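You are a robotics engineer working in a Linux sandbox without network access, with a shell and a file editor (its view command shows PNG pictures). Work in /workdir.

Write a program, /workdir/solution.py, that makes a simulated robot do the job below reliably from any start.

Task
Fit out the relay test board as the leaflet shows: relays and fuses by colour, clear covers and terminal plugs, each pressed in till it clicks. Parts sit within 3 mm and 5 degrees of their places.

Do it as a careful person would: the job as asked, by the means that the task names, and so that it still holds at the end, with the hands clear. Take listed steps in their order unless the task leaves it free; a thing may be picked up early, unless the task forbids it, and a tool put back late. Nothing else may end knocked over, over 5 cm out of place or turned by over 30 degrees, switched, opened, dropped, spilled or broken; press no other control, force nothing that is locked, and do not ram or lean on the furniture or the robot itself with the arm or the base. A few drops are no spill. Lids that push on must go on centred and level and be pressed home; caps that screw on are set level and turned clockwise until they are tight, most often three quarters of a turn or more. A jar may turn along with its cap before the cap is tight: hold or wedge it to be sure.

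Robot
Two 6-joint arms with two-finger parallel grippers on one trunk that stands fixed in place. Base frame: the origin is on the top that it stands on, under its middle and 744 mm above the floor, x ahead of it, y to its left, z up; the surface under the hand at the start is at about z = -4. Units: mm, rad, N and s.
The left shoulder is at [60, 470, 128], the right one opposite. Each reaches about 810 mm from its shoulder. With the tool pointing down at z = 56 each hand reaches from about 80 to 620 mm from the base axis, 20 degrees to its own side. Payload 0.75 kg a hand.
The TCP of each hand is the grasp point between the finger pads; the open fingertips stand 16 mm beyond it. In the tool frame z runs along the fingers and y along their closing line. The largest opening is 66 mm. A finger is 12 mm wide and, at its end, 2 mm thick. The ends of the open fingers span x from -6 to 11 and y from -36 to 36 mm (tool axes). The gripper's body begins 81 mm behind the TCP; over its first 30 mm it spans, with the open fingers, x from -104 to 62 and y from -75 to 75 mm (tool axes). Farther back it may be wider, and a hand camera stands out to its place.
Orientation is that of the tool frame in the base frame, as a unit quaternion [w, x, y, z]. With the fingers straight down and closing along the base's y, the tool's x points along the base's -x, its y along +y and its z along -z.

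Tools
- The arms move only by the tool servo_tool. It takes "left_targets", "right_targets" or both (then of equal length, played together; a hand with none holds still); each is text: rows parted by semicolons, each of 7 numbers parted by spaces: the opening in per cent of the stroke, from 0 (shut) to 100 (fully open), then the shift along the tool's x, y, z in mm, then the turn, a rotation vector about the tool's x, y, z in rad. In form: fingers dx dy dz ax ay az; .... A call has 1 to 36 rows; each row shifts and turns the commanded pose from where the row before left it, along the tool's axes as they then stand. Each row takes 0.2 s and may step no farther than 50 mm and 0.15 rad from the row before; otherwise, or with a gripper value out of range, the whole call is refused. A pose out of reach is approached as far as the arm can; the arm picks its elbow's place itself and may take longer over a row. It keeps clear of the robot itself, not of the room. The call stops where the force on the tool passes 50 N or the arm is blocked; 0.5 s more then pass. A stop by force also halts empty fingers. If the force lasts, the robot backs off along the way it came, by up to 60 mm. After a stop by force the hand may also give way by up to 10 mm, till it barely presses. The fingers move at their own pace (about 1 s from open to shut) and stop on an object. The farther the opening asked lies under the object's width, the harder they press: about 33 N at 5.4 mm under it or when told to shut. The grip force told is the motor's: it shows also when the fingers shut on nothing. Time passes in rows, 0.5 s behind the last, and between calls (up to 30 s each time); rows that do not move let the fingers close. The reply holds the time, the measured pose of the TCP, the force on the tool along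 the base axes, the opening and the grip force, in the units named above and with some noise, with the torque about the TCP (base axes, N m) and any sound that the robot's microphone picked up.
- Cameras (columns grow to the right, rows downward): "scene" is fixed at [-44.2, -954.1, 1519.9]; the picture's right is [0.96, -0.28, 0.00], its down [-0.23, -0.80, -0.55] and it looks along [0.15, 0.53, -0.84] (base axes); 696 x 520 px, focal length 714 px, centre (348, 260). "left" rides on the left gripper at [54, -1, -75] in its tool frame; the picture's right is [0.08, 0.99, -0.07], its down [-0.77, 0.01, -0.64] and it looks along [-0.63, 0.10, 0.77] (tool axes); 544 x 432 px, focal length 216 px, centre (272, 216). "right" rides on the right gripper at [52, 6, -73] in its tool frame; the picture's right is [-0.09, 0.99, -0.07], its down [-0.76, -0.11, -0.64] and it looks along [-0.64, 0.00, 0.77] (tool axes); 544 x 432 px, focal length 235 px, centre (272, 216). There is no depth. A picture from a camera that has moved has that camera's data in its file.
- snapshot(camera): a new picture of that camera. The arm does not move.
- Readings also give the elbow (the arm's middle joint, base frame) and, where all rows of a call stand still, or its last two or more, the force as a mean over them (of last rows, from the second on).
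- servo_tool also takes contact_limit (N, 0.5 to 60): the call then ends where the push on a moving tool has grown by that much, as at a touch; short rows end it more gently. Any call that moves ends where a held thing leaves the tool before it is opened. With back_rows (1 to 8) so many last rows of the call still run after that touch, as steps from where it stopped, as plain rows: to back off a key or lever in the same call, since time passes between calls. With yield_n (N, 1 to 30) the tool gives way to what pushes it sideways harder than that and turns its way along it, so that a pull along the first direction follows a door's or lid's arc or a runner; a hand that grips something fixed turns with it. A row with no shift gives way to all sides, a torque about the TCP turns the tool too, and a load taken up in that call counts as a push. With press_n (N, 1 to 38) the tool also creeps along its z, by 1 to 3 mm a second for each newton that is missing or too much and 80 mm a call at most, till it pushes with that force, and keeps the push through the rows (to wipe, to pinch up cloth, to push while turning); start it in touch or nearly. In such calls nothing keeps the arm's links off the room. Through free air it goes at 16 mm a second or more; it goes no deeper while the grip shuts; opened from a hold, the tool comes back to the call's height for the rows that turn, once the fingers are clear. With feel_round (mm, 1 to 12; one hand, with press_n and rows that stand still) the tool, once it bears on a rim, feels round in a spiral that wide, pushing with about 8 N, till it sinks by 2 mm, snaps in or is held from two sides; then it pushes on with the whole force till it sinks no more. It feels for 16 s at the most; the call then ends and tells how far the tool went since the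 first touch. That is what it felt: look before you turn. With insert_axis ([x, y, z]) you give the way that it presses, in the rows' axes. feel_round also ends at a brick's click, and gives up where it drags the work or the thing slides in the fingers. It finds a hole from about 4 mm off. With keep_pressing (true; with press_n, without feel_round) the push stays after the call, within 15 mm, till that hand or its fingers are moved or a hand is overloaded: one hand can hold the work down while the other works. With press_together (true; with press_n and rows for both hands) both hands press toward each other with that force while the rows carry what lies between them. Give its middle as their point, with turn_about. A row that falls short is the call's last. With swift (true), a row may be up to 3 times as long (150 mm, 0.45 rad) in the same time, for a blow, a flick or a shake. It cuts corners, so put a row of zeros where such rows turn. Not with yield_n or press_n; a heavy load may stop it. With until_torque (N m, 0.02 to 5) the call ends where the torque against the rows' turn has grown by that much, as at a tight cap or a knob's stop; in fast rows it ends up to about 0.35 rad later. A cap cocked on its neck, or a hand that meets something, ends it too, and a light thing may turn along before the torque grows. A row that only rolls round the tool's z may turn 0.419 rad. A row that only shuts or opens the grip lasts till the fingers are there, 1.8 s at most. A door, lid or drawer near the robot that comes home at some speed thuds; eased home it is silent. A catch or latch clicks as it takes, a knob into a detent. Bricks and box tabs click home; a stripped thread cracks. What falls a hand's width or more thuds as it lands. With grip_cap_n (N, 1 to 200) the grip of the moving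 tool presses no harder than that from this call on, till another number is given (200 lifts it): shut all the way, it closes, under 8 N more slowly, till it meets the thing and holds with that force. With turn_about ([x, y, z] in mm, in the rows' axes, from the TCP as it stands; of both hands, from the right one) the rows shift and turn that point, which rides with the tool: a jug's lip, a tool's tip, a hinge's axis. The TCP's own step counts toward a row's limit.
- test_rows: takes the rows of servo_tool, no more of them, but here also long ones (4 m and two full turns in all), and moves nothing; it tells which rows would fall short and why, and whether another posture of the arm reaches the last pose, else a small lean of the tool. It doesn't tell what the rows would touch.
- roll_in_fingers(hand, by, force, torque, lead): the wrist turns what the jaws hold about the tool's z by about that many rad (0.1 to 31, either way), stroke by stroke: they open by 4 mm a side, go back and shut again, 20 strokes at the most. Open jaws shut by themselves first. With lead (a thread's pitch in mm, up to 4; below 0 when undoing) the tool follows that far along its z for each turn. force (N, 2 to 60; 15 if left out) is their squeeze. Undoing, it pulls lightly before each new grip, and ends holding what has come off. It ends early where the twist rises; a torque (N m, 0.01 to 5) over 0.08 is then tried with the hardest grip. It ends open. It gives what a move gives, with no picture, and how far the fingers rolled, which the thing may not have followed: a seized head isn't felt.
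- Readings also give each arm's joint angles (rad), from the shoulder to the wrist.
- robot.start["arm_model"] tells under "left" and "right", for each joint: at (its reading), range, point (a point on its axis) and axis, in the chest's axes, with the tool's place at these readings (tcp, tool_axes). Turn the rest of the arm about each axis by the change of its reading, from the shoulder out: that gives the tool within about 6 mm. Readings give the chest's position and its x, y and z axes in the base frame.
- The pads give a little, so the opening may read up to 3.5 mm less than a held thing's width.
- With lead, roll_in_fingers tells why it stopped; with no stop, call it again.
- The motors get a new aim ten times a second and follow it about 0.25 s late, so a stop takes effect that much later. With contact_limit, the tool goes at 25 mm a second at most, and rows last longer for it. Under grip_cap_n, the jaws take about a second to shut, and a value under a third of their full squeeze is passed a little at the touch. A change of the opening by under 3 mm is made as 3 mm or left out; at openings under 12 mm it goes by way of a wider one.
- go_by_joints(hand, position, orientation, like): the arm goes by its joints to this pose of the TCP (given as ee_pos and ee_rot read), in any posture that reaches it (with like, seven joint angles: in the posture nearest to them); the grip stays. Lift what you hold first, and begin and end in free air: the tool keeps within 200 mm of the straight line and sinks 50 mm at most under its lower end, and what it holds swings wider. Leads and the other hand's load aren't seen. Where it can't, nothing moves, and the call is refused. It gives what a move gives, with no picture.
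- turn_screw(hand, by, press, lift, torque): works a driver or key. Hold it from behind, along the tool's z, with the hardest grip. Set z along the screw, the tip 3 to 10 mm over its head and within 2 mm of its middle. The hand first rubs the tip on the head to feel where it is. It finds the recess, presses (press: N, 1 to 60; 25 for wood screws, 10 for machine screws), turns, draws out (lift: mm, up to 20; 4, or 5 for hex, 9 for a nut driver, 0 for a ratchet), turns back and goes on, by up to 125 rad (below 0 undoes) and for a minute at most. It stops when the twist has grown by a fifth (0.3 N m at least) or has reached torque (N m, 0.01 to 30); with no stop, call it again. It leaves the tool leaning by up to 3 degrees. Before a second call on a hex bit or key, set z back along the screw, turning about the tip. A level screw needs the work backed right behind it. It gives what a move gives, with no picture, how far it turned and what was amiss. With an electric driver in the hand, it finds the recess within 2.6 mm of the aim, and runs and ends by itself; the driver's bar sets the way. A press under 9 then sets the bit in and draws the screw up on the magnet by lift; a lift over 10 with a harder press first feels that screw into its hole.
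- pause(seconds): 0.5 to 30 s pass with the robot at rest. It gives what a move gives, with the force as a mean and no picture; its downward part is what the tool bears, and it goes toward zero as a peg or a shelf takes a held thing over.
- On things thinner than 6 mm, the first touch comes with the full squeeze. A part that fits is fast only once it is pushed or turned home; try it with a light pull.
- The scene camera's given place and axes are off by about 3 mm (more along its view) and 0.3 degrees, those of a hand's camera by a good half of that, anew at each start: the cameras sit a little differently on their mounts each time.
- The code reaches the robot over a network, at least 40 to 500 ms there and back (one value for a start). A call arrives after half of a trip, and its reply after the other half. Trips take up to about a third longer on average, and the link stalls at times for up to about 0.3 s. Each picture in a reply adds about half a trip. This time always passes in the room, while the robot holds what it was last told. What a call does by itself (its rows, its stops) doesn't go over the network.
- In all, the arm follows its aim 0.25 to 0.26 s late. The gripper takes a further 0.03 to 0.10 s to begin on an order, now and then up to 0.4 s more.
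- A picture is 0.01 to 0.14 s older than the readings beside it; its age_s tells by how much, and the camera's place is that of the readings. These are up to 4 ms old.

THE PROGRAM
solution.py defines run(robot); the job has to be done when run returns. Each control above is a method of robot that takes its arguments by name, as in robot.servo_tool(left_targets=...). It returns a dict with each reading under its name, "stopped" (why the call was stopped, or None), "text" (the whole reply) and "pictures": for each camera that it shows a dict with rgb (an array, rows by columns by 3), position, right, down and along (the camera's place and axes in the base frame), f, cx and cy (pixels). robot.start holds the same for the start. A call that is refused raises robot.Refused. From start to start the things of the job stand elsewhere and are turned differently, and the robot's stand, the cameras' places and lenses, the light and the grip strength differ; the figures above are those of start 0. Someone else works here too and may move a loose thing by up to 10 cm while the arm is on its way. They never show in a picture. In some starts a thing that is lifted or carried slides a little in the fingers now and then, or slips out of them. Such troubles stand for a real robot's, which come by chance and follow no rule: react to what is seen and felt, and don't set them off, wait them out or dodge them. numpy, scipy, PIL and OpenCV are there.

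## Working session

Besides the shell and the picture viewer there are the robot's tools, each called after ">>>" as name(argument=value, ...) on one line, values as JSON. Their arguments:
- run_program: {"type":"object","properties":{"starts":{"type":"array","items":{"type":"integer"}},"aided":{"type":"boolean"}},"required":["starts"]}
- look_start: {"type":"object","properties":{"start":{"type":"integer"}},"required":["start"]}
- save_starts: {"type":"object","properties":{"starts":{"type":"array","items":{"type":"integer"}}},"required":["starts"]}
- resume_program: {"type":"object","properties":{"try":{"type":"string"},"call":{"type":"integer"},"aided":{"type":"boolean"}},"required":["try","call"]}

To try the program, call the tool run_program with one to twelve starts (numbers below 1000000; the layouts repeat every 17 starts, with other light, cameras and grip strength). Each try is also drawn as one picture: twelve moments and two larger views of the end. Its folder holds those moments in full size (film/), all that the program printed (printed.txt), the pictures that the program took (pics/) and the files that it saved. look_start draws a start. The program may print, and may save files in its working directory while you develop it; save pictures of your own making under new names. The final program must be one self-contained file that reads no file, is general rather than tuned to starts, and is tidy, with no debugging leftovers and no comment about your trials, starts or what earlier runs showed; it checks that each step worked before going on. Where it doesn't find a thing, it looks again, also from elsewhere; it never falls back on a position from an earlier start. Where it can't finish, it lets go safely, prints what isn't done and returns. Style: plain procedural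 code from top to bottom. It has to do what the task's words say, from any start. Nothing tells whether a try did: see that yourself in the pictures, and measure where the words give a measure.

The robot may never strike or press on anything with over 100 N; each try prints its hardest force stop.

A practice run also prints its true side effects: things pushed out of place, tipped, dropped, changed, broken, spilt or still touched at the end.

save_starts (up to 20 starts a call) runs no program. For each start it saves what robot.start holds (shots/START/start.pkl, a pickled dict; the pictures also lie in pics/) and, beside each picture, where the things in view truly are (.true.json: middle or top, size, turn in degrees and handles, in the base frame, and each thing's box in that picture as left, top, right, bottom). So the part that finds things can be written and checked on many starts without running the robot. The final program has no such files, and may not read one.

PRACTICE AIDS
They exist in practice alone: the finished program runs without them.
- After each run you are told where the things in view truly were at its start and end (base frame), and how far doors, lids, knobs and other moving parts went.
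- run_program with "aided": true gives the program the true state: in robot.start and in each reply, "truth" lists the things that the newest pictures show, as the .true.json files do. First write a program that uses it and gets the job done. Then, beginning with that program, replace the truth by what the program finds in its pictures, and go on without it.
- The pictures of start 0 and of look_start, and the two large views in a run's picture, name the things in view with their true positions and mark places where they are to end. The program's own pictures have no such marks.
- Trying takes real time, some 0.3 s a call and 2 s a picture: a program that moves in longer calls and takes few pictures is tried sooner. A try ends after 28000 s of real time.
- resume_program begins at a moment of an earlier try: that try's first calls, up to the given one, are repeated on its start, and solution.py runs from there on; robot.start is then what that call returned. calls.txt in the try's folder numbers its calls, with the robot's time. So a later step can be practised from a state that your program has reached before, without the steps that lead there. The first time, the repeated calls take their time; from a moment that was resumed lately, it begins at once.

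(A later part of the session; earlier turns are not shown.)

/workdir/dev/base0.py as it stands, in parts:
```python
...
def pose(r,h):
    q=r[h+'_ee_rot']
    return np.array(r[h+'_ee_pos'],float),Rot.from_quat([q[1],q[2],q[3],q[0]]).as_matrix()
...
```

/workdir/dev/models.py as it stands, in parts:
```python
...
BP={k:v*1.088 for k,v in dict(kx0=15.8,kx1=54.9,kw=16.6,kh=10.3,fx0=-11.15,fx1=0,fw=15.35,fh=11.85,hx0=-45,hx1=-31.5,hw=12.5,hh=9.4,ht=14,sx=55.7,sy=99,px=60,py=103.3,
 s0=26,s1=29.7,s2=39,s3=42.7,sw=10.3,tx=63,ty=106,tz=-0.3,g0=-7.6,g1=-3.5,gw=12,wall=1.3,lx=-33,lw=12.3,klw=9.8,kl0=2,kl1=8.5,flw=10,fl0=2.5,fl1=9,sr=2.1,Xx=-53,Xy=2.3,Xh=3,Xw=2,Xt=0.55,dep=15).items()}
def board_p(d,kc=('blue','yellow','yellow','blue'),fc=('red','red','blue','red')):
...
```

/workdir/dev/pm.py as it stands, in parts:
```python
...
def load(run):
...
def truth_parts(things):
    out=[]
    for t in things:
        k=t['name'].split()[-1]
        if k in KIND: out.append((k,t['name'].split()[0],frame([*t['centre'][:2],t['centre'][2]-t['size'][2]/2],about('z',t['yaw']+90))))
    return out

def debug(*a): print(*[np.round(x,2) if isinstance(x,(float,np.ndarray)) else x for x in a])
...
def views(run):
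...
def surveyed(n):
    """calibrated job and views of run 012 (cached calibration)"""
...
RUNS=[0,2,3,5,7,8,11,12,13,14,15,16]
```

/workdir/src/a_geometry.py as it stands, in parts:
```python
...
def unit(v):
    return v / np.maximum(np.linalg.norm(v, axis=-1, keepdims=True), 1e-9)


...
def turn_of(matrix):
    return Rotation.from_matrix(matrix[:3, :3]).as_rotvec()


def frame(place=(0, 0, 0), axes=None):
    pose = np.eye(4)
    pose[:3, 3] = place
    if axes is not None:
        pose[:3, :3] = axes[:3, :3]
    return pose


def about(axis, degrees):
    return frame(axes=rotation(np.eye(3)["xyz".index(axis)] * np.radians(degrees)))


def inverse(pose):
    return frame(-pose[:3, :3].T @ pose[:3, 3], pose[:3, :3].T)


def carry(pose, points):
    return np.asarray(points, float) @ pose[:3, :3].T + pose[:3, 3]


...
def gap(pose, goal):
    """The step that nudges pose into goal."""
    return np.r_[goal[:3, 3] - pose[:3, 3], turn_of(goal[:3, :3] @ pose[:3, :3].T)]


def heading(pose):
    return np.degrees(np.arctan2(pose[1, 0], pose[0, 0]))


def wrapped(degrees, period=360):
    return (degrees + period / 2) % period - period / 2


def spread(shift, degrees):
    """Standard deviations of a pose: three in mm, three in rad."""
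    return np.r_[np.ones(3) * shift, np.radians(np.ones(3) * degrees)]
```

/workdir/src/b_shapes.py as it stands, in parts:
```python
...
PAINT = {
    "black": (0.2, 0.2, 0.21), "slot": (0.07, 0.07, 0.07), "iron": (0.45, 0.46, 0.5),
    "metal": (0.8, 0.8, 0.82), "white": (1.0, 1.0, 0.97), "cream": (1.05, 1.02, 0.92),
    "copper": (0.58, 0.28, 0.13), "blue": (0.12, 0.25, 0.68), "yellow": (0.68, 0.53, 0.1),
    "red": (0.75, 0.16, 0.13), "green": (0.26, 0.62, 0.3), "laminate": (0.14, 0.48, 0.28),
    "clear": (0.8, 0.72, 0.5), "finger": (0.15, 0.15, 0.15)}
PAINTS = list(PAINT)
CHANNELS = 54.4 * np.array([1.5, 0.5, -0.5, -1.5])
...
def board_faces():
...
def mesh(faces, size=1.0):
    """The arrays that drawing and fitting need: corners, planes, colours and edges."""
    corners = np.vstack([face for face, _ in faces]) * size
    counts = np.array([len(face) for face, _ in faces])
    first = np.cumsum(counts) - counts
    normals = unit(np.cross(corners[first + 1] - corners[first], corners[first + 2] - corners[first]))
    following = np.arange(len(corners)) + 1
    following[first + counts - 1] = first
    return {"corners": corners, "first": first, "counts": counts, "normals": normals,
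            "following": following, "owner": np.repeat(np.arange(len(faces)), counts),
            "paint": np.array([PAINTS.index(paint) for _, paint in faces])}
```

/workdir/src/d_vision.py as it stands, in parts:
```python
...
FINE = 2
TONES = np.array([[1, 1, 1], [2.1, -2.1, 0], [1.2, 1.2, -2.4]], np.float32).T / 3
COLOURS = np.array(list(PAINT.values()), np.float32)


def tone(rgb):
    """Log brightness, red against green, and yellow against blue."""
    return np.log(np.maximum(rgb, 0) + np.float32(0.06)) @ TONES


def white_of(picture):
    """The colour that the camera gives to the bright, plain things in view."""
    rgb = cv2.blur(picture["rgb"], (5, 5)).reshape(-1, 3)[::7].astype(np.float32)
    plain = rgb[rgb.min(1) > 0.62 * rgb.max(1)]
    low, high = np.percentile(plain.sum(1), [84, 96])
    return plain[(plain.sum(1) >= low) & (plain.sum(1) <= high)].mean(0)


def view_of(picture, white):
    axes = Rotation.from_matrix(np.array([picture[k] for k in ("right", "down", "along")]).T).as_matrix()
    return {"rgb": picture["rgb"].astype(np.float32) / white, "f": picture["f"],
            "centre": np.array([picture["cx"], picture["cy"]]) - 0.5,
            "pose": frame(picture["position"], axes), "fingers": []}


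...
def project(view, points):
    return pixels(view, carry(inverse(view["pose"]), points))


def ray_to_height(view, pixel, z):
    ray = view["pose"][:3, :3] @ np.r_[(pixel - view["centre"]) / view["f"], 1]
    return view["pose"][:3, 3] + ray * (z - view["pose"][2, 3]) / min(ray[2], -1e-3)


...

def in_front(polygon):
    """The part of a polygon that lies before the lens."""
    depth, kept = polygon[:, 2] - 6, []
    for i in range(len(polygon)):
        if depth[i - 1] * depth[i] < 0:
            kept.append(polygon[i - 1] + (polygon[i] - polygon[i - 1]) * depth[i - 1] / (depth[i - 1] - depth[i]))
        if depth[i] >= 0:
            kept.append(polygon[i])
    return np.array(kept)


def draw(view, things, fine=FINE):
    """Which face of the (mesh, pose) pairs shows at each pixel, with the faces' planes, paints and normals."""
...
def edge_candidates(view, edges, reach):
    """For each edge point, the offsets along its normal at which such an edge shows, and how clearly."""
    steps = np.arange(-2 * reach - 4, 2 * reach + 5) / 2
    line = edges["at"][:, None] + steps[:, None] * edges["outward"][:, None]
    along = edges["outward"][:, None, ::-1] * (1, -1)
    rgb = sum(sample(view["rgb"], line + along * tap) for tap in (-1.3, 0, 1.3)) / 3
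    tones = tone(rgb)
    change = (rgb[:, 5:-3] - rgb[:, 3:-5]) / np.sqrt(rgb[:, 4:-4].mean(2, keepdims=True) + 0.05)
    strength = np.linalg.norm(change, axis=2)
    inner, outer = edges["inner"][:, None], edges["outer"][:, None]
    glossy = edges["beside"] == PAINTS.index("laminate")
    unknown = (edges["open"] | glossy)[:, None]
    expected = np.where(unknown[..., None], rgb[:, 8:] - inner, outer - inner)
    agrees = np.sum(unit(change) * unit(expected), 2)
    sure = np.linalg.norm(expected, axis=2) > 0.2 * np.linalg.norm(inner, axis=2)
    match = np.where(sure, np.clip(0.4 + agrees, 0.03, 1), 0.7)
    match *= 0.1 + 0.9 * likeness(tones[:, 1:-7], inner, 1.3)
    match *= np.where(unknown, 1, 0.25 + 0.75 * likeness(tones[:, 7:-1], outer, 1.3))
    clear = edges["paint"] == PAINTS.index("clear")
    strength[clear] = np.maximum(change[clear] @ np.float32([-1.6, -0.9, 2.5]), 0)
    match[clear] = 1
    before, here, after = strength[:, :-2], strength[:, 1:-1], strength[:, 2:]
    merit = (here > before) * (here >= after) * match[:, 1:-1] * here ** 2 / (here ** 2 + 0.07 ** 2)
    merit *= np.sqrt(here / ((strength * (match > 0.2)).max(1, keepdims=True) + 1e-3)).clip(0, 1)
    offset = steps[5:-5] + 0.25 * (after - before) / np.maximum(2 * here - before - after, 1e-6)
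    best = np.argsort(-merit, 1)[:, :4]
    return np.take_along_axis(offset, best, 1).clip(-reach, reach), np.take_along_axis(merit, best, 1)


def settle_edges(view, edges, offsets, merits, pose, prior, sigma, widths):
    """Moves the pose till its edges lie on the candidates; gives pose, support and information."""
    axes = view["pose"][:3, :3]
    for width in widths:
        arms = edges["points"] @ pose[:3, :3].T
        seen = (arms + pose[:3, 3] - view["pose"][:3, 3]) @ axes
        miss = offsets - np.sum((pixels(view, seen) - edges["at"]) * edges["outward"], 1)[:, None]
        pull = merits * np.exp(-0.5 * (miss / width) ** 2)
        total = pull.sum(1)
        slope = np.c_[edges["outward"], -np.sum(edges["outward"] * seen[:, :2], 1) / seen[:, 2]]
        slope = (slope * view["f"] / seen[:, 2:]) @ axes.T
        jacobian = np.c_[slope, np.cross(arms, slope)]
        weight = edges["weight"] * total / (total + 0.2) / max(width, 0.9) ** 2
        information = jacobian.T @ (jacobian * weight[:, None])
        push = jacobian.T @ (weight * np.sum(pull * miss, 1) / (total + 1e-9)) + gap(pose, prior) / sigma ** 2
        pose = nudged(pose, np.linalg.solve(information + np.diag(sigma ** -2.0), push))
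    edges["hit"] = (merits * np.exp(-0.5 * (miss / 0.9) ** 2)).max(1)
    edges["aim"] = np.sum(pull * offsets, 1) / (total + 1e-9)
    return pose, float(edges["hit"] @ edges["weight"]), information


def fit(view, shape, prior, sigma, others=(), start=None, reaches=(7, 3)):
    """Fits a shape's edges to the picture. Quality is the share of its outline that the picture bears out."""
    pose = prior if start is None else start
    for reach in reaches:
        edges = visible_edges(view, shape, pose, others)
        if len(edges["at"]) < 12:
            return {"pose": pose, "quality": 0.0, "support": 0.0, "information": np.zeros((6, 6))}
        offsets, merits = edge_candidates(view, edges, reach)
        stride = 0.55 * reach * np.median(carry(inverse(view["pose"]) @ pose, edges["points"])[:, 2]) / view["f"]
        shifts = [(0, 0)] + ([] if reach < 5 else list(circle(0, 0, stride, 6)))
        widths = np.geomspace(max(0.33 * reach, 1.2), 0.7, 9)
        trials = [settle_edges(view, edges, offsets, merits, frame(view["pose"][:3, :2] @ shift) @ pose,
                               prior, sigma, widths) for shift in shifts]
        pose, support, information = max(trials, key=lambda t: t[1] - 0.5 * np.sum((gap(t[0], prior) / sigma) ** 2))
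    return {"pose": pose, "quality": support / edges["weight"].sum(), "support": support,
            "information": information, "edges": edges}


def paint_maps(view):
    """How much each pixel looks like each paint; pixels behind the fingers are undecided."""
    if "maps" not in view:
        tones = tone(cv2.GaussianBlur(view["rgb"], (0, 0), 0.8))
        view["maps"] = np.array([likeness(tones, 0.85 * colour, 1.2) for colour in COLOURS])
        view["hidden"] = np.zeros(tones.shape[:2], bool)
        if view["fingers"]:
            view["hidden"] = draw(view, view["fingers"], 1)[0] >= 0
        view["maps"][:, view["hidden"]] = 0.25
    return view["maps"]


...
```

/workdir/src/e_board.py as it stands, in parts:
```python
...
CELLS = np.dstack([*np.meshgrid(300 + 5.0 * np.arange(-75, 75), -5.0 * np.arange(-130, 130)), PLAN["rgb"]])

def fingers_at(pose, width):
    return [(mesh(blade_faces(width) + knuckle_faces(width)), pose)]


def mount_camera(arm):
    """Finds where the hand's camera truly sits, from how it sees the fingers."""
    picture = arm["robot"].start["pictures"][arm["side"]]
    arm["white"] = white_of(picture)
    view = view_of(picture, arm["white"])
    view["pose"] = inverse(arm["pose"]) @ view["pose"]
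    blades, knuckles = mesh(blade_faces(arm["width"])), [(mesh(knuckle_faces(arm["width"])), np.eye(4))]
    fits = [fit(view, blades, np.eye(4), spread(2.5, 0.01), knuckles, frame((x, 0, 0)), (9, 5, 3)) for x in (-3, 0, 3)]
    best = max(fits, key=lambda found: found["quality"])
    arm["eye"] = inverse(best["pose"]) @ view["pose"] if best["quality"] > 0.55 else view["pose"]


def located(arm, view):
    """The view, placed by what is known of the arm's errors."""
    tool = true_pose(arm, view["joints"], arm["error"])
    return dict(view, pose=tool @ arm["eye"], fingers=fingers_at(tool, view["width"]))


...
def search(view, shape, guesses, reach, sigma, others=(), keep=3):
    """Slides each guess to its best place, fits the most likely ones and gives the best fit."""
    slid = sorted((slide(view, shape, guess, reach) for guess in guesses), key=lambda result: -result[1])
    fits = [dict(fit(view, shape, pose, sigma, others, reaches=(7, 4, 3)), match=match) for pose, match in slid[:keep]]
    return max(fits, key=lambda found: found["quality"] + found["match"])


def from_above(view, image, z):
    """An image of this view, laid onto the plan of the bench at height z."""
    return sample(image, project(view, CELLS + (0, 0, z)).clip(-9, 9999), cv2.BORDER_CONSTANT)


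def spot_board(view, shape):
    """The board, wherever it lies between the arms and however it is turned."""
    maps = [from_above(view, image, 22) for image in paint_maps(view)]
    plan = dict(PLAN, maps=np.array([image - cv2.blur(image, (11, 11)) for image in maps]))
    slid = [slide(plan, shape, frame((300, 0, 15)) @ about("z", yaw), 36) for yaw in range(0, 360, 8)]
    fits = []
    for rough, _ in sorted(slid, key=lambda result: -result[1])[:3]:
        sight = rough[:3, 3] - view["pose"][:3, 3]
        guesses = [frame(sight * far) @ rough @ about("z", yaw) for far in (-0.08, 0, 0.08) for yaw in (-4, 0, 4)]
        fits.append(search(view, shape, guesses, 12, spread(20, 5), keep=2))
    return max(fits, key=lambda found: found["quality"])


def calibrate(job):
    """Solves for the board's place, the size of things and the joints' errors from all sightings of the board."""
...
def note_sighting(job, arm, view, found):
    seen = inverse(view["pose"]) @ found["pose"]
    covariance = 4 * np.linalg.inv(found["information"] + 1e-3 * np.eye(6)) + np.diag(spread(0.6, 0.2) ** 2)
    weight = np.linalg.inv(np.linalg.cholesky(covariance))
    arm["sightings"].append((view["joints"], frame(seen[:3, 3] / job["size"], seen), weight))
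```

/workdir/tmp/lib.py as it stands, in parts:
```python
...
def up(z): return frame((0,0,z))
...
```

View /workdir/tmp/a.png

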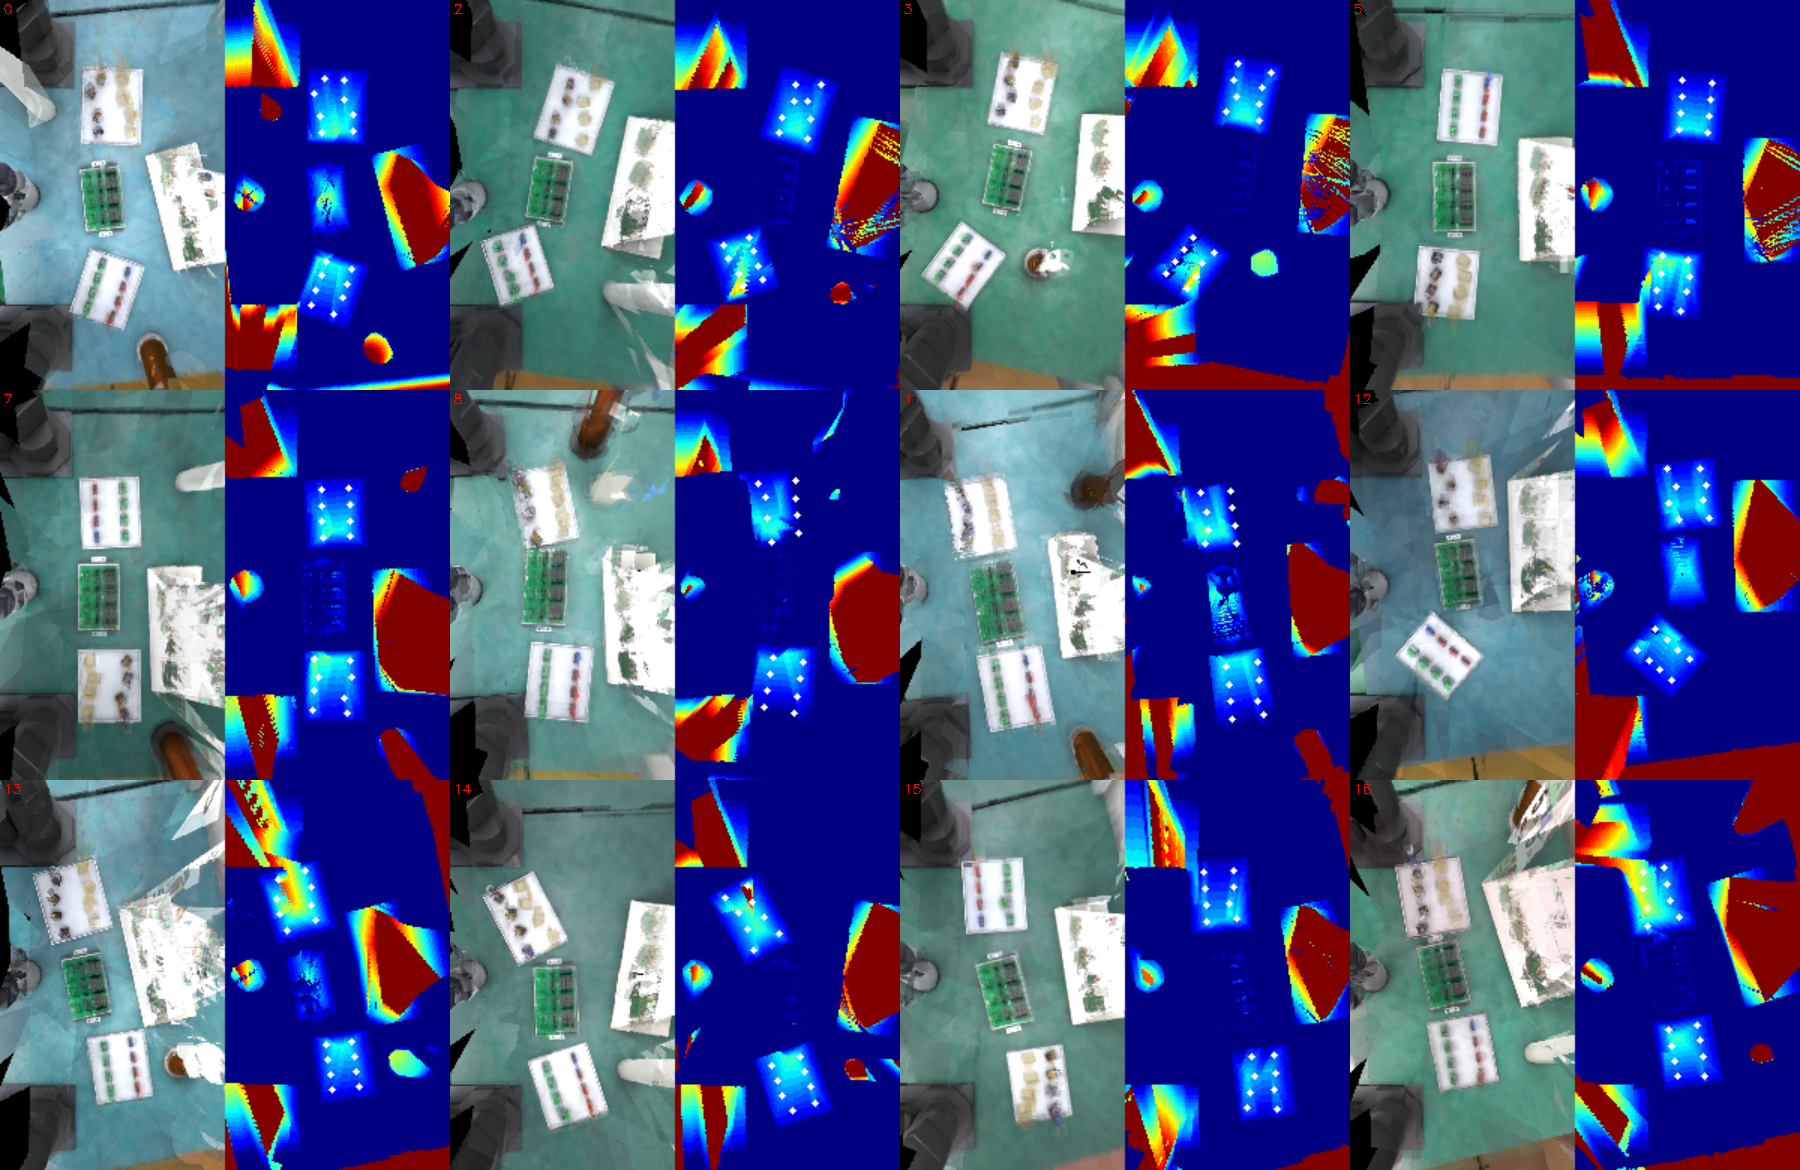

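```bash
cd /workdir && for n in 8 11; do grep -E "spot|board|calib" runs/012_start$n/debug.txt | cut -c1-230 | head -9; done
```

```text
9 spot [273.65  56.8   21.87] [ 0.49 -0.7  -8.92] 0.35 0.45
11 spot [256.26 -61.06  20.57] [ 1.3  -0.84 -8.85] 0.42 0.53
11 calibrate [251.1  -75.95  16.42  -8.74   1.03] [ 0.   -0.01 -0.03  1.27 -0.62  0.22 -0.    0.    0.01  0.    0.    0.  ] [-0.  0. -0. -0. -0. -0. -0.  0.  0. -0. -0. -0.] 0.12
18 board [254.45 -77.82  13.81] [ 0.78  0.4  -8.5 ] 0.4 0.46
20 board [256.89 -77.89  15.53] [-0.23  0.22 -8.79] 0.45 0.4
20 calibrate [260.79 -78.52  12.86  -6.88   1.04] [-0.    0.02 -0.06  0.76 -0.83  2.15 -0.    0.    0.01  0.01  0.01 -0.  ] [-0. -0.  0. -0. -0.  0. -0.  0. -0. -0. -0. -0.] 0.38
22 board [259.68 -80.37  13.22] [-0.17 -0.17 -6.9 ] 0.49 0.5
22 calibrate [259.78 -79.85  14.31  -7.27   1.04] [ 0.    0.18 -0.74  0.82 -0.14  1.81  0.   -0.09  0.22  0.22  0.11 -0.  ] [ 0.  0. -0.  0. -0.  0.  0. -0. -0. -0.  0. -0.] 1.21
24 board [259.65 -79.49  14.34] [ 0.03 -0.3  -7.38] 0.57 0.51
9 spot [298.38 -36.58  18.13] [ 1.63 -5.31  4.6 ] 0.61 0.59
9 calibrate [256.91 -65.31  17.49   4.51   1.05] [ 0.    0.32  0.68  4.18  1.99  0.88 -0.   -0.11 -0.11  0.02 -0.01 -0.  ] [ 0. -0. -0.  0.  0.  0. -0.  0. -0. -0. -0.  0.] 0.32
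11 spot [252.43 -69.32  13.68] [ 0.66 -0.18  4.33] 0.61 0.6
11 calibrate [261.7  -77.33  13.61   5.98   1.08] [ 0.    0.04 -0.03  3.83  2.47  2.55 -0.   -0.06  0.06 -0.04  0.02  0.  ] [ 0.  0.  0. -0.  0. -0.  0.  0.  0.  0.  0. -0.] 0.9
18 board [262.23 -75.48  11.66] [ 0.02 -0.22  5.72] 0.57 0.52
18 calibrate [261.13 -74.2   16.29   6.07   1.07] [ 0.    0.04 -0.09  3.79  2.86  2.72 -0.    0.23  0.05 -0.36  0.05 -0.  ] [-0.  0. -0. -0.  0.  0. -0. -0. -0.  0. -0.  0.] 0.85
20 board [262.55 -72.96  15.49] [ 0.26 -0.55  6.16] 0.62 0.59
20 calibrate [261.34 -73.59  18.34   6.36   1.07] [ 0.    0.12 -0.12  3.84  3.11  2.99  0.    0.4   0.28  0.01  0.14  0.  ] [ 0. -0.  0.  0. -0. -0. -0.  0. -0.  0.  0. -0.] 1.73
22 board [262.43 -74.61  18.93] [-0.01 -0.1   6.48] 0.65 0.56
```

```bash
cd /workdir && cat > tmp/b.py <<'E'
exec(open('/workdir/dev/pm.py').read())
for n in (8,11):
    job,V=views('012_start%d'%n);W=[v for v in V.values() if v['side']=='left'];arm=job['arms']['left']
    for i in (3,2,6,7):
        v=located(arm,W[i])
        f=spot_board(v,mesh(board_faces(),job['size'])) if i<6 else search(v,mesh(board_p(BP),job['size']),[job['board']],20,spread(8,3))
        debug(f['pose'][:3,3],np.degrees(turn_of(f['pose'])),f['quality']);t=time.time()
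        if f['quality']>0.4: job.setdefault('board',f['pose']);note_sighting(job,arm,v,f);calibrate(job);print(time.time()-t)
E
python tmp/b.py | cut -c1-200
```

```text
[256.26 -61.06  20.57] [ 1.3  -0.84 -8.85] 0.42
calibrate [251.1  -75.95  16.42  -8.74   1.03] [ 0.   -0.01 -0.03  1.27 -0.62  0.22 -0.    0.    0.01  0.    0.    0.  ] [-0.  0. -0. -0. -0. -0. -0.  0.  0. -0. -0. -0.] 0.12
0.07345080375671387
[260.73 -14.98  19.9 ] [-0.51 -0.49 -8.89] 0.59
calibrate [337.78 -66.02   2.65  15.33   1.12] [ 0.06 -1.21  0.01 -1.78 -0.13 24.35 -0.    0.48 -0.07  0.14 -0.05  0.  ] [-0.  0.  0. -0.  0.  0. -0.  0. -0. -0. -0. -0.] 6.38
0.4257547855377197
[302.47 -55.17  -2.24] [ 1.16  0.52 17.46] 0.13
[317.42 -65.13   7.88] [ 2.39 -2.79 14.77] 0.1
[ 290.07 -119.27   41.93] [-0.2  -5.34  3.93] 0.47
calibrate [ 256.42 -134.33   17.53    4.14    1.05] [ 0.    0.24  0.51  4.52  1.39  0.66 -0.   -0.08 -0.09 -0.   -0.01  0.  ] [-0.  0.  0. -0.  0. -0.  0.  0.  0.  0. -0. -0.] 0.33
0.11055803298950195
[260.22 -71.07  21.63] [-0.72 -0.79  4.44] 0.62
calibrate [ 345.12 -104.76   10.     30.3     1.08] [ 0.03 -0.52  1.68  3.96  1.33 26.62 -0.    0.27 -0.43  0.21 -0.16 -0.  ] [ 0.  0. -0. -0.  0.  0. -0. -0. -0. -0.  0.  0.] 13.26
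0.26090121269226074
[ 339.8  -105.17    9.66] [ 2.14 -1.44 31.69] 0.1
[ 328.   -111.02   11.69] [ 1.95 -1.91 29.5 ] 0.09
```

```bash
cd /workdir && rm tmp/cal*.pkl && python - <<'E'
s=open('src/e_board.py').read()
s=s.replace('''    return max(fits, key=lambda found: found["quality"])


def calibrate''','''    best = max(fits, key=lambda found: found["quality"])["pose"]
    pitch = (CHANNELS[0] - CHANNELS[1]) * shape["size"]
    fits = [fit(view, shape, best @ frame((0, shift * pitch, 0)), spread(20, 5)) for shift in (-1, 0, 1)]
    return max(fits, key=lambda found: found["quality"] * found["support"])


def calibrate''')
s=s.replace('''np.diag(spread(0.6, 0.2) ** 2)''','''np.linalg.inv(spread(0.6, 0.2))''').replace('sigma','firmness')
open('src/e_board.py','w').write(s)
s=open('src/b_shapes.py').read()
s=s.replace('''"normals": normals,
''','''"normals": normals, "size": size,
''')
open('src/b_shapes.py','w').write(s)
s=open('src/a_geometry.py').read()
a=s.index('def spread')
s=s[:a]+'''def spread(shift, degrees, axes=np.eye(3)):
    """How firmly a pose is known (its inverse covariance), from its standard deviations along these axes."""
    both = np.kron(np.eye(2), axes[:3, :3])
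    return both / np.r_[np.ones(3) * shift, np.radians(np.ones(3) * degrees)] ** 2 @ both.T


'''
s=s.replace('''def inverse(''','''def up(height):
    return frame((0, 0, height))


def inverse(''').replace('''def wrapped(''','''def tilt(pose):
    return np.degrees(np.arccos(np.clip(pose[2, 2], -1, 1)))


def wrapped(''')
open('src/a_geometry.py','w').write(s)
s=open('src/d_vision.py').read()
s=s.replace('gap(pose, prior) / sigma ** 2','firmness @ gap(pose, prior)').replace('np.diag(sigma ** -2.0)','firmness').replace('np.sum((gap(t[0], prior) / sigma) ** 2)','gap(t[0], prior) @ firmness @ gap(t[0], prior)').replace('sigma','firmness')
s=s.replace('''    sure = np.linalg.norm(expected, axis=2) > 0.2 * np.linalg.norm(inner, axis=2)
''','''    sure = np.linalg.norm(expected, axis=2) > 0.2 * np.linalg.norm(inner, axis=2)
    sure &= (edges["paint"] != edges["beside"])[:, None]
''')
open('src/d_vision.py','w').write(s)
E
cat > tmp/b.py <<'E'
exec(open('/workdir/dev/pm.py').read())
FA=dict(relay=relay_faces,cover=cover_faces,fuse=fuse_faces,plug=plug_faces)
for n in RUNS:
    job,W,T=surveyed(n);S={}
    for v in W['left'][10:]+W['right'][10:]:
        t=tone(cv2.GaussianBlur(v['rgb'],(0,0),0.8))
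        th=[(mesh(FA[k]({'cover':'clear','plug':'green'}.get(k,c)),job['size']),P) for k,c,P in truth_parts(T)]
        sh,_,pa,_=draw(v,th+v['fingers'],1);P=pa[sh]
        for c in ('blue','yellow','red','green','clear'):
            m=cv2.erode(np.uint8(P==PAINTS.index(c)),np.ones((5,5)))>0;S.setdefault(c,[]).append(t[m])
        m=(cv2.dilate(np.uint8(P==PAINTS.index('clear')),np.ones((31,31)))>0)&(cv2.dilate(np.uint8(P>=0),np.ones((13,13)))==0);S.setdefault('tray',[]).append(t[m])
    print('  ',n,*['%s %s'%(c,np.median(np.vstack(S[c]),0)) for c in S],np.percentile(np.vstack(S['clear'])[:,2],[15,85]))
print({c:tone(0.85*np.float32(PAINT[c])) for c in S if c in PAINT})
E
python tmp/b.py | cut -c1-220
```

```text
0 [0.52 0.52 0.57 0.61 0.6  0.61 0.49 0.47 0.5  0.56 0.6  0.59] [264.08 -10.65  14.28] 5.978228611004225 0.926381422653328
   0 blue [-0.64 -0.2  -0.58] yellow [-0.83  0.09  0.5 ] red [-0.71  0.52  0.41] green [-0.5  -0.46  0.03] clear [-0.3   0.02  0.12] tray [-0.09 -0.02 -0.05] [0.02 0.19]
2 [0.46 0.42 0.44 0.55 0.51 0.53 0.54 0.48 0.56 0.6  0.39 0.62] [253.88  20.45  12.72] -9.091375582465412 0.9168189919692239
   2 blue [-0.33 -0.08 -0.3 ] yellow [-0.42 -0.   -0.  ] red [-0.21  0.23  0.12] green [-0.63 -0.21 -0.  ] clear [-0.3   0.02  0.13] tray [-0.11 -0.02 -0.05] [0.04 0.23]
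3 [0.54 0.57 0.57 0.63 0.64 0.61 0.43 0.38 0.46 0.57 0.53 0.54] [279.41  59.96  13.06] -12.50646032894478 0.911997425740213
   3 blue [-0.89 -0.2  -0.59] yellow [-0.61  0.11  0.85] red [-0.68  0.42  0.28] green [-0.6  -0.33  0.05] clear [-0.19  0.03  0.14] tray [ 0.07 -0.02 -0.05] [0.07 0.22]
5 [0.53 0.52 0.51 0.59 0.55 0.59 0.5  0.49 0.54 0.55 0.58 0.57] [271.42  -3.12   8.59] -0.13795590056527188 1.0013501375924725
   5 blue [-0.63 -0.22 -0.62] yellow [-0.47  0.08  0.29] red [-0.6   0.54  0.38] green [-0.5  -0.45  0.04] clear [-0.3   0.02  0.12] tray [-0.25 -0.02 -0.04] [0.04 0.18]
7 [0.48 0.5  0.51 0.57 0.35 0.57 0.53 0.47 0.53 0.6  0.56 0.6 ] [251.29 -37.03  11.63] 0.7243545013207967 0.9767026741279274
   7 blue [-0.69 -0.17 -0.49] yellow [-0.95  0.12  0.43] red [-0.52  0.36  0.22] green [-0.26 -0.25  0.03] clear [-0.5   0.03  0.11] tray [-0.25 -0.02 -0.05] [0.02 0.17]
8 [0.52 0.55 0.53 0.55 0.6  0.58 0.53 0.51 0.52 0.57 0.58 0.6 ] [273.3  -20.72  11.04] -6.331004266172278 1.0470473984984516
   8 blue [-0.73 -0.03 -0.08] yellow [-0.94  0.09  0.65] red [-0.79 -0.02 -0.05] green [-0.64 -0.08 -0.05] clear [-0.19  0.03  0.13] tray [-0.03 -0.01 -0.03] [0.05 0.2 ]
11 [0.57 0.57 0.54 0.59 0.61 0.59 0.5  0.48 0.5  0.54 0.57 0.6 ] [272.82 -68.    18.04] 7.77195374959811 1.0654989915859012
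   11 blue [-0.26 -0.02 -0.09] yellow [-0.77  0.01  0.01] red [-0.6   0.25  0.15] green [-0.52 -0.18  0.01] clear [-0.18  0.02  0.11] tray [-0.18 -0.02 -0.05] [-0.04  0.19]
12 [0.54 0.44 0.51 0.58 0.56 0.57 0.46 0.47 0.55 0.58 0.55 0.59] [283.94  44.85  15.2 ] 7.780579707860507 0.9274512021916272
   12 blue [-0.6  -0.2  -0.54] yellow [-0.81  0.09  0.69] red [-0.72  0.48  0.27] green [-0.63 -0.5   0.08] clear [-0.42  0.02  0.11] tray [-0.35 -0.02 -0.05] [0.03 0.17]
13 [0.54 0.48 0.58 0.65 0.61 0.58 0.53 0.49 0.48 0.59 0.56 0.57] [210.5  -33.16  16.61] 11.276747030077038 0.923122866141374
   13 blue [-0.6  -0.03 -0.07] yellow [-0.86  0.08  0.38] red [-0.65 -0.01 -0.03] green [-0.45 -0.04 -0.03] clear [-0.32  0.01  0.1 ] tray [-0.07 -0.02 -0.05] [0.   0.17]
14 [0.54 0.5  0.57 0.57 0.62 0.58 0.54 0.52 0.54 0.58 0.57 0.59] [279.08 -75.31  15.28] 2.8307935087630502 1.002904743870816
   14 blue [-0.6  -0.18 -0.56] yellow [-0.69  0.09  0.89] red [-0.78  0.52  0.42] green [-0.71 -0.51  0.07] clear [-0.27  0.03  0.14] tray [-0.11 -0.01 -0.04] [0.07 0.21]
15 [0.51 0.46 0.52 0.58 0.59 0.58 0.46 0.42 0.44 0.54 0.51 0.53] [270.22 -56.09  13.34] 14.191970077965596 1.0006313672023475
   15 blue [-0.69 -0.2  -0.56] yellow [-0.93  0.13  0.74] red [-0.63  0.38  0.22] green [-0.49 -0.32  0.04] clear [-0.21  0.03  0.16] tray [ 0.   -0.01 -0.02] [0.07 0.23]
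16 [0.56 0.51 0.57 0.59 0.63 0.61 0.59 0.55 0.58 0.61 0.61 0.61] [237.55   5.85  16.13] 12.702121944886317 0.9726285474611146
   16 blue [-0.57 -0.18 -0.52] yellow [-0.88  0.14  0.4 ] red [-0.69  0.52  0.41] green [-0.52 -0.42  0.07] clear [-0.33  0.07  0.14] tray [-0.12  0.04 -0.01] [0.09 0.21]
{'blue': array([-1.19, -0.36, -0.89], dtype=float32), 'yellow': array([-1.02,  0.16,  1.1 ], dtype=float32), 'red': array([-1.25,  0.89,  0.62], dtype=float32), 'green': array([-0.99, -0.52,  0.2 ], dtype=float32), 'clea
```

```bash
cd /workdir && python - <<'E'
s=open('src/e_board.py').read()
a=s.index('PLAN = ');b=s.index('def fingers_at')
plan=s[a:b];s=s[:a]+s[b:]
a=s.index('def from_above');b=s.index('def spot_board')
fa=s[a:b];s=s[:a]+s[b:]
s=s.replace('''    arm["white"] = white_of(picture)
    view = view_of(picture, arm["white"])
''','''    arm["tints"] = tints_of(picture)
    view = view_of(picture, arm["tints"])
''').replace('arm["white"]','arm["tints"]')
open('src/e_board.py','w').write(s)
s=open('src/d_vision.py').read()
s=s.replace('''np.float32)


def tone(''','''np.float32)
'''+plan+'''def tone(''')
a=s.index('def white_of');b=s.index('def view_of')
s=s[:a]+s[b:]
s=s.replace('def view_of(picture, white):','def view_of(picture, tints):').replace('/ white, "f": picture["f"],','/ tints["white"], "bench": tints["bench"], "f": picture["f"],')
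s=s.replace('def in_front(',fa+'''def tints_of(picture):
    """The colour that a camera gives to bright, plain things, and the hue that it gives to the bench."""
    rgb = cv2.blur(picture["rgb"], (5, 5)).reshape(-1, 3)[::7].astype(np.float32)
    plain = rgb[rgb.min(1) > 0.62 * rgb.max(1)]
    low, high = np.percentile(plain.sum(1), [84, 96])
    tints = {"white": plain[(plain.sum(1) >= low) & (plain.sum(1) <= high)].mean(0), "bench": None}
    view = view_of(picture, tints)
    hues = tone(from_above(view, view["rgb"], 0))[50:-50, 25:-35, 1:]
    return dict(tints, bench=np.median(hues[np.linalg.norm(hues, axis=2) > 0.16], 0))


def window(view, point, radius):
    """The part of a view that shows everything within this distance of a point."""
    paint_maps(view)
    at = project(view, point + radius * np.vstack([np.eye(3), -np.eye(3)]))
    low = np.clip(at.min(0) - 10, 0, np.array(view["rgb"].shape[1::-1]) - 20).astype(int)
    high = np.maximum(at.max(0) + 10, low + 20).astype(int)
    cut = np.s_[low[1]:high[1], low[0]:high[0]]
    return dict(view, rgb=view["rgb"][cut].copy(), maps=view["maps"][(..., *cut)], hidden=view["hidden"][cut],
                centre=view["centre"] - low, fingers=view["fingers"] if view["hidden"][cut].any() else [])


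def in_front(''')
s=s.replace('''        view["hidden"] = np.zeros(tones.shape[:2], bool)
''','''        (red, yellow), (bench_red, bench_yellow) = tones.transpose(2, 0, 1)[1:], view["bench"]
        plain = np.interp(red, [bench_red, 0], [bench_yellow, -0.03])
        view["maps"][PAINTS.index("clear")] = np.clip((yellow - plain - 0.03) / 0.08, 0, 1) * (
            (yellow < 0.42) & (red > 0.85 * bench_red) & (red < 0.06 + 0.4 * yellow))
        view["hidden"] = np.zeros(tones.shape[:2], bool)
''')
s=s.replace('np.clip(0.4 + agrees, 0.03, 1), 0.7)','np.clip(0.4 + agrees, 0.03, 1), 0.8)')
open('src/d_vision.py','w').write(s)
s=open('dev/pm.py').read().replace('white_of','tints_of');open('dev/pm.py','w').write(s)
E
cat > src/f_parts.py <<'E'
# ---------------------------------------------------------------- finding the parts
# seat: x and z of a fitted part on the board. entry: how far above that its foot meets the rim.
# period: the turn after which it is the same again. grips: for the fingers closing along the
# part's y and along its x, where their tips go (x, z), the width there and the width to clear.

KINDS = {
    "relay": {"faces": relay_faces, "colours": ("blue", "yellow"), "seat": (38.6, 4.65), "entry": 6.5,
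              "period": 360, "grips": ((-3.6, 19, 22, 24.5), (-0.5, 20, 29, 31))},
    "cover": {"faces": cover_faces, "colours": ("clear",), "seat": (38.6, 11.15), "entry": 34,
              "period": 180, "grips": ((0, 22, 33, 33), (0, 22, 39, 39))},
    "fuse": {"faces": fuse_faces, "colours": ("blue", "red"), "seat": (-5.7, 2.2), "entry": 11.3,
             "period": 180, "grips": ((0, 19, 29, 29), (0, 21, 8, 9))},
    "plug": {"faces": plug_faces, "colours": ("green",), "seat": (-44.3, 2.3), "entry": 14,
             "period": 360, "grips": ((1, 15, 24, 24), (0, 19, 16.6, 16.6))}}


def rests_of(shape):
    """The ways a part can rest on a flat top, upright first, each with its middle over the origin."""
    turns = [about("x", 0), about("y", 90), about("y", -90), about("x", 90), about("x", -90), about("x", 180)]
    corners = np.vstack([shape["corners"], np.zeros(3)])
    middle = (corners.min(0) + corners.max(0)) / 2
    return [frame(-np.r_[carry(turn, middle)[:2], carry(turn, corners)[:, 2].min()]) @ turn for turn in turns]


def middle_of(part):
    return carry(part["pose"], (0, 0, 0.6 * part["shape"]["corners"][:, 2].max()))


def fixtures(job, board=None):
    """The board and what has been fitted to it, as (mesh, pose) pairs."""
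    board = job["board"] if board is None else board
    return [(job["plate"], board)] + [(seat["shape"], board @ seat["place"]) for seat in job["seats"] if seat["done"]]


def identify(job, view, point, colour):
    """The part of this colour that best explains what the view shows at a point."""
    view = window(view, point, 55)
    reach = (14 if colour == "clear" else 9) * view["f"] / np.linalg.norm(point - view["pose"][:3, 3])
    best = {"score": 0}
    for kind, facts in KINDS.items():
        if colour not in facts["colours"]:
            continue
        shape = job["shapes"][kind, colour]
        for number, rest in enumerate(rests_of(shape)[:job["rests"]]):
            height = middle_of({"shape": shape, "pose": rest})[2]
            place = frame(ray_to_height(view, project(view, point), job["floor"] + height) - (0, 0, height))
            guesses = [place @ about("z", yaw) @ rest for yaw in range(0, 360 if number else facts["period"], 20)]
            firmness = spread((6, 6, 8), (8, 8, 12)) if number else spread((6, 6, 3), (2, 2, 12))
            found = search(view, shape, guesses, reach, firmness, keep=3)
            score = found["quality"] + found["match"] - 0.1 * (number > 0)
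            if score > best["score"]:
                best = dict(found, kind=kind, colour=colour, shape=shape, score=score)
    return best


def spot_parts(job, view, around, radius):
    """The loose parts that a view shows within this distance of a point."""
    maps = paint_maps(view)
    shown, _, paints, _ = draw(view, fixtures(job), 1)
    level = job["floor"] + 24
    sight = CELLS + (0, 0, level) - view["pose"][:3, 3]
    near = (np.linalg.norm(CELLS[..., :2] - around[:2], axis=2) < radius) & (unit(sight)[..., 2] < -0.6)
    parts = []
    for colour in ("yellow", "red", "blue", "green", "clear"):
        taken = paints[shown] == PAINTS.index(colour)
        image = maps[PAINTS.index(colour)] * ~(view["hidden"] | bare_bench(view) | grown(taken, 4))
        tried = ~near
        for _ in range(9):
            plan = cv2.GaussianBlur(from_above(view, image, level), (0, 0), 2.4 if colour == "clear" else 1) * ~tried
            if plan.max() < (0.55 if colour == "clear" else 0.2):
                break
            point = CELLS[np.unravel_index(plan.argmax(), plan.shape)] + (0, 0, level)
            tried |= np.linalg.norm(CELLS[..., :2] - point[:2], axis=2) < 22
            part = identify(job, view, point, colour)
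            part["peak"] = plan.max()
            if part["score"] > 0.3:
                parts.append(part)
            if part["score"] > 0.8:
                image = image * ~grown(draw(view, [(part["shape"], part["pose"])], 1)[0] >= 0, 1)
    return parts


def grown(mask, by):
    return cv2.dilate(np.uint8(mask), np.ones((2 * by + 1,) * 2, np.uint8)) > 0


def bare_bench(view):
    """Where the view shows the bench itself."""
    hues, bench = tone(cv2.blur(view["rgb"], (3, 3)))[..., 1:], view["bench"]
    along = hues @ bench / (bench @ bench)
    return (along > 0.5) & (np.linalg.norm(hues - along[..., None] * bench, axis=2) < 0.3 * np.linalg.norm(bench) * along)


E
cat >> dev/pm.py <<'E'
def furnish(job):
    job.update(plate=mesh(board_p(BP),job['size']),seats=[],floor=job['board'][2,3]-14.5*job['size'],rests=1,shapes={(k,c):mesh(f['faces'](c),job['size']) for k,f in KINDS.items() for c in f['colours']})
E
cat > tmp/b.py <<'E'
exec(open('/workdir/dev/pm.py').read())
R=[]
for n in RUNS[int(sys.argv[1])::2]:
    job,W,T=surveyed(n);furnish(job);TP=truth_parts(T);t=time.time()
    for s in('left','right'):
      for i in (0,1,2,3,4,5,10,11,12,13):
        if i>=len(W[s]): continue
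        v=W[s][i]
        for p in spot_parts(job,v,np.array([270,300 if s=='left' else -300]),290):
            k,c,P=min(TP,key=lambda t:np.linalg.norm(t[2][:2,3]-p['pose'][:2,3]))
            R.append(dict(n=n,s=s,i=i,kind=p['kind'],col=p['colour'],tk=k,tc=c,tp=tuple(P[:2,3]),d=p['pose'][:3,3]-P[:3,3],dy=wrapped(heading(p['pose'])-heading(P),KINDS[k]['period']),q=p['quality'],m=p['match'],peak=p['peak'],pose=p['pose'],sup=p['support']))
        v.pop('maps')
    print(n,time.time()-t,W['left'][0]['bench'],W['right'][0]['bench'],W['scene'][0]['bench'],flush=True)
pickle.dump(R,open('tmp/det%s.pkl'%sys.argv[1],'wb'))
E
cat > tmp/c.py <<'E'
import pickle,numpy as np
np.set_printoptions(suppress=True,linewidth=200,precision=2)
R=pickle.load(open('tmp/det0.pkl','rb'))+pickle.load(open('tmp/det1.pkl','rb'))
for r in R:
    same=[x['d'] for x in R if (x['n'],x['s'],x['i'])==(r['n'],r['s'],r['i']) and x['kind']==x['tk'] and x['q']>0.4 and np.linalg.norm(x['d'])<30]
    r['e']=r['d']-(np.median(same,0) if same else 0)
    at=r['kind']==r['tk'] and np.linalg.norm(r['e'][:2])<6 and (r['col']==r['tc'] or r['kind'] in('plug','cover'))
    r['cls']='ok' if at and abs(r['dy'])<10 else 'flip' if at and abs(r['dy'])>170 else 'yaw' if at else 'bad'
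if __name__=='__main__':
  for close in (0,1):
    for k in ('relay','cover','fuse','plug'):
        for c in ('ok','flip','yaw','bad'):
            S=[r for r in R if r['kind']==k and r['cls']==c and (r['i']>6)==close]
            if S: print(close,k,c,len(S),len({(r['n'],r['tp']) for r in S}),*['%s %s'%(f,np.percentile([r[f] for r in S],[5,25,50,75,95])) for f in('q','m')],'peak',np.percentile([r['peak'] for r in S],[5,50,95]))
  print([(n,s,np.median([r['d'] for r in R if r['n']==n and r['s']==s and r['cls']=='ok'],0).round()) for n in sorted({r['n'] for r in R}) for s in('left','right')])
E
export OMP_NUM_THREADS=1 OPENBLAS_NUM_THREADS=1; python tmp/b.py 0 & python tmp/b.py 1; wait; python tmp/c.py
```

```text
0 17.235748291015625 [-0.2  -0.18] [-0.2 -0.2] [-0.19 -0.17]
2 19.937353372573853 [-0.39 -0.15] [-0.32 -0.12] [-0.28 -0.1 ]
3 20.45465087890625 [-0.31 -0.08] [-0.29 -0.06] [-0.26 -0.05]
5 18.111756801605225 [-0.36 -0.12] [-0.27 -0.1 ] [-0.31 -0.07]
7 18.757023811340332 [-0.28 -0.13] [-0.24 -0.1 ] [-0.31 -0.13]
8 19.88472890853882 [-0.22 -0.09] [-0.22 -0.11] [-0.21 -0.07]
11 17.23946714401245 [-0.2  -0.14] [-0.22 -0.15] [-0.26 -0.18]
12 22.55438733100891 [-0.22 -0.2 ] [-0.23 -0.19] [-0.23 -0.17]
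14 17.09290623664856 [-0.2 -0.1] [-0.23 -0.09] [-0.25 -0.08]
13 24.756983280181885 [-0.2  -0.16] [-0.21 -0.15] [-0.3  -0.19]
16 19.929805755615234 [-0.23 -0.07] [-0.3  -0.08] [-0.34 -0.12]
15 19.26380157470703 [-0.23 -0.09] [-0.22 -0.07] [-0.19 -0.05]
0 relay ok 28 23 q [0.32 0.41 0.43 0.47 0.5 ] m [0.48 0.51 0.53 0.57 0.63] peak [0.21 0.31 0.5 ]
0 relay yaw 2 2 q [0.35 0.36 0.37 0.39 0.4 ] m [0.47 0.48 0.5  0.52 0.53] peak [0.22 0.35 0.48]
0 relay bad 50 14 q [0.04 0.07 0.09 0.12 0.14] m [0.26 0.29 0.36 0.44 0.47] peak [0.2  0.33 0.56]
0 cover ok 150 48 q [0.53 0.65 0.71 0.77 0.86] m [0.65 0.78 0.83 0.86 0.92] peak [0.63 0.82 0.92]
0 cover bad 73 24 q [0.1  0.19 0.21 0.26 0.34] m [0.41 0.54 0.57 0.67 0.78] peak [0.57 0.68 1.  ]
0 fuse ok 109 46 q [0.23 0.29 0.33 0.38 0.46] m [0.26 0.3  0.33 0.38 0.41] peak [0.23 0.37 0.5 ]
0 fuse yaw 6 6 q [0.1  0.13 0.15 0.2  0.27] m [0.27 0.28 0.32 0.34 0.35] peak [0.21 0.31 0.4 ]
0 fuse bad 20 14 q [0.   0.12 0.19 0.25 0.36] m [0.21 0.26 0.31 0.4  0.58] peak [0.22 0.29 0.46]
0 plug ok 113 45 q [0.35 0.44 0.51 0.56 0.66] m [0.42 0.46 0.5  0.53 0.56] peak [0.44 0.6  0.77]
0 plug flip 44 32 q [0.33 0.42 0.46 0.5  0.59] m [0.4  0.43 0.46 0.48 0.51] peak [0.45 0.59 0.75]
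0 plug yaw 3 3 q [0.03 0.15 0.29 0.39 0.47] m [0.41 0.45 0.49 0.53 0.56] peak [0.34 0.39 0.66]
0 plug bad 1064 97 q [0.03 0.11 0.18 0.25 0.33] m [0.32 0.37 0.4  0.43 0.48] peak [0.21 0.33 0.68]
1 relay ok 42 31 q [0.3  0.37 0.41 0.44 0.47] m [0.46 0.51 0.54 0.58 0.62] peak [0.2  0.26 0.5 ]
1 relay yaw 6 6 q [0.17 0.22 0.24 0.25 0.27] m [0.43 0.48 0.5  0.52 0.53] peak [0.24 0.33 0.51]
1 relay bad 25 11 q [0.06 0.07 0.08 0.11 0.23] m [0.24 0.28 0.33 0.38 0.47] peak [0.21 0.46 0.61]
1 cover ok 123 46 q [0.54 0.65 0.73 0.8  0.87] m [0.65 0.78 0.84 0.88 0.93] peak [0.64 0.84 0.95]
1 cover yaw 4 3 q [0.44 0.54 0.64 0.72 0.76] m [0.65 0.72 0.75 0.78 0.84] peak [0.7  0.77 0.83]
1 cover bad 13 9 q [0.18 0.2  0.22 0.26 0.37] m [0.45 0.5  0.53 0.64 0.79] peak [0.56 0.63 0.78]
1 fuse ok 104 44 q [0.24 0.31 0.36 0.42 0.49] m [0.26 0.32 0.37 0.42 0.48] peak [0.21 0.42 0.57]
1 fuse yaw 2 2 q [0.17 0.2  0.24 0.28 0.31] m [0.3  0.32 0.34 0.37 0.38] peak [0.29 0.39 0.49]
1 fuse bad 21 17 q [0.1  0.16 0.22 0.36 0.38] m [0.21 0.24 0.34 0.39 0.42] peak [0.21 0.29 0.48]
1 plug ok 116 48 q [0.36 0.42 0.48 0.52 0.61] m [0.49 0.52 0.55 0.57 0.63] peak [0.48 0.68 0.76]
1 plug flip 9 9 q [0.38 0.46 0.48 0.51 0.59] m [0.45 0.46 0.5  0.52 0.56] peak [0.57 0.72 0.78]
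1 plug bad 302 84 q [0.01 0.04 0.09 0.16 0.27] m [0.31 0.34 0.38 0.41 0.47] peak [0.2  0.22 0.61]
[(0, 'left', array([ 4., -4., -1.])), (0, 'right', array([-2., -4., -1.])), (2, 'left', array([-5., -2., -4.])), (2, 'right', array([-5., -3., -2.])), (3, 'left', array([-1., -4.,  1.])), (3, 'right', array([-6., -0.,  1.])), (5, 'left', array([-4.,  1., -2.])), (5, 'right', array([-4.,  2., -2.])), (7, 'left', array([-4.,  3., -1.])), (7, 'right', array([ 2.,  2., -3.])), (8, 'left', array([ 6.,  2., -2.])), (8, 'right', array([10.,  1., -1.])), (11, 'left', array([-11.,  -2.,  -0.])), (11, 'right', array([-10.,   1.,   1.])), (12, 'left', array([-2.,  1., -1.])), (12, 'right', array([1., 0., 1.])), (13, 'left', array([ 8.,  1., -0.])), (13, 'right', array([7., 1., 2.])), (14, 'left', array([-1., -0., -1.])), (14, 'right', array([-0.,  2., -0.])), (15, 'left', array([-5.,  2., -0.])), (15, 'right', array([ 0.,  3., -0.])), (16, 'left', array([ 4., -2., -0.])), (16, 'right', array([-0., -1.,  0.]))]
```

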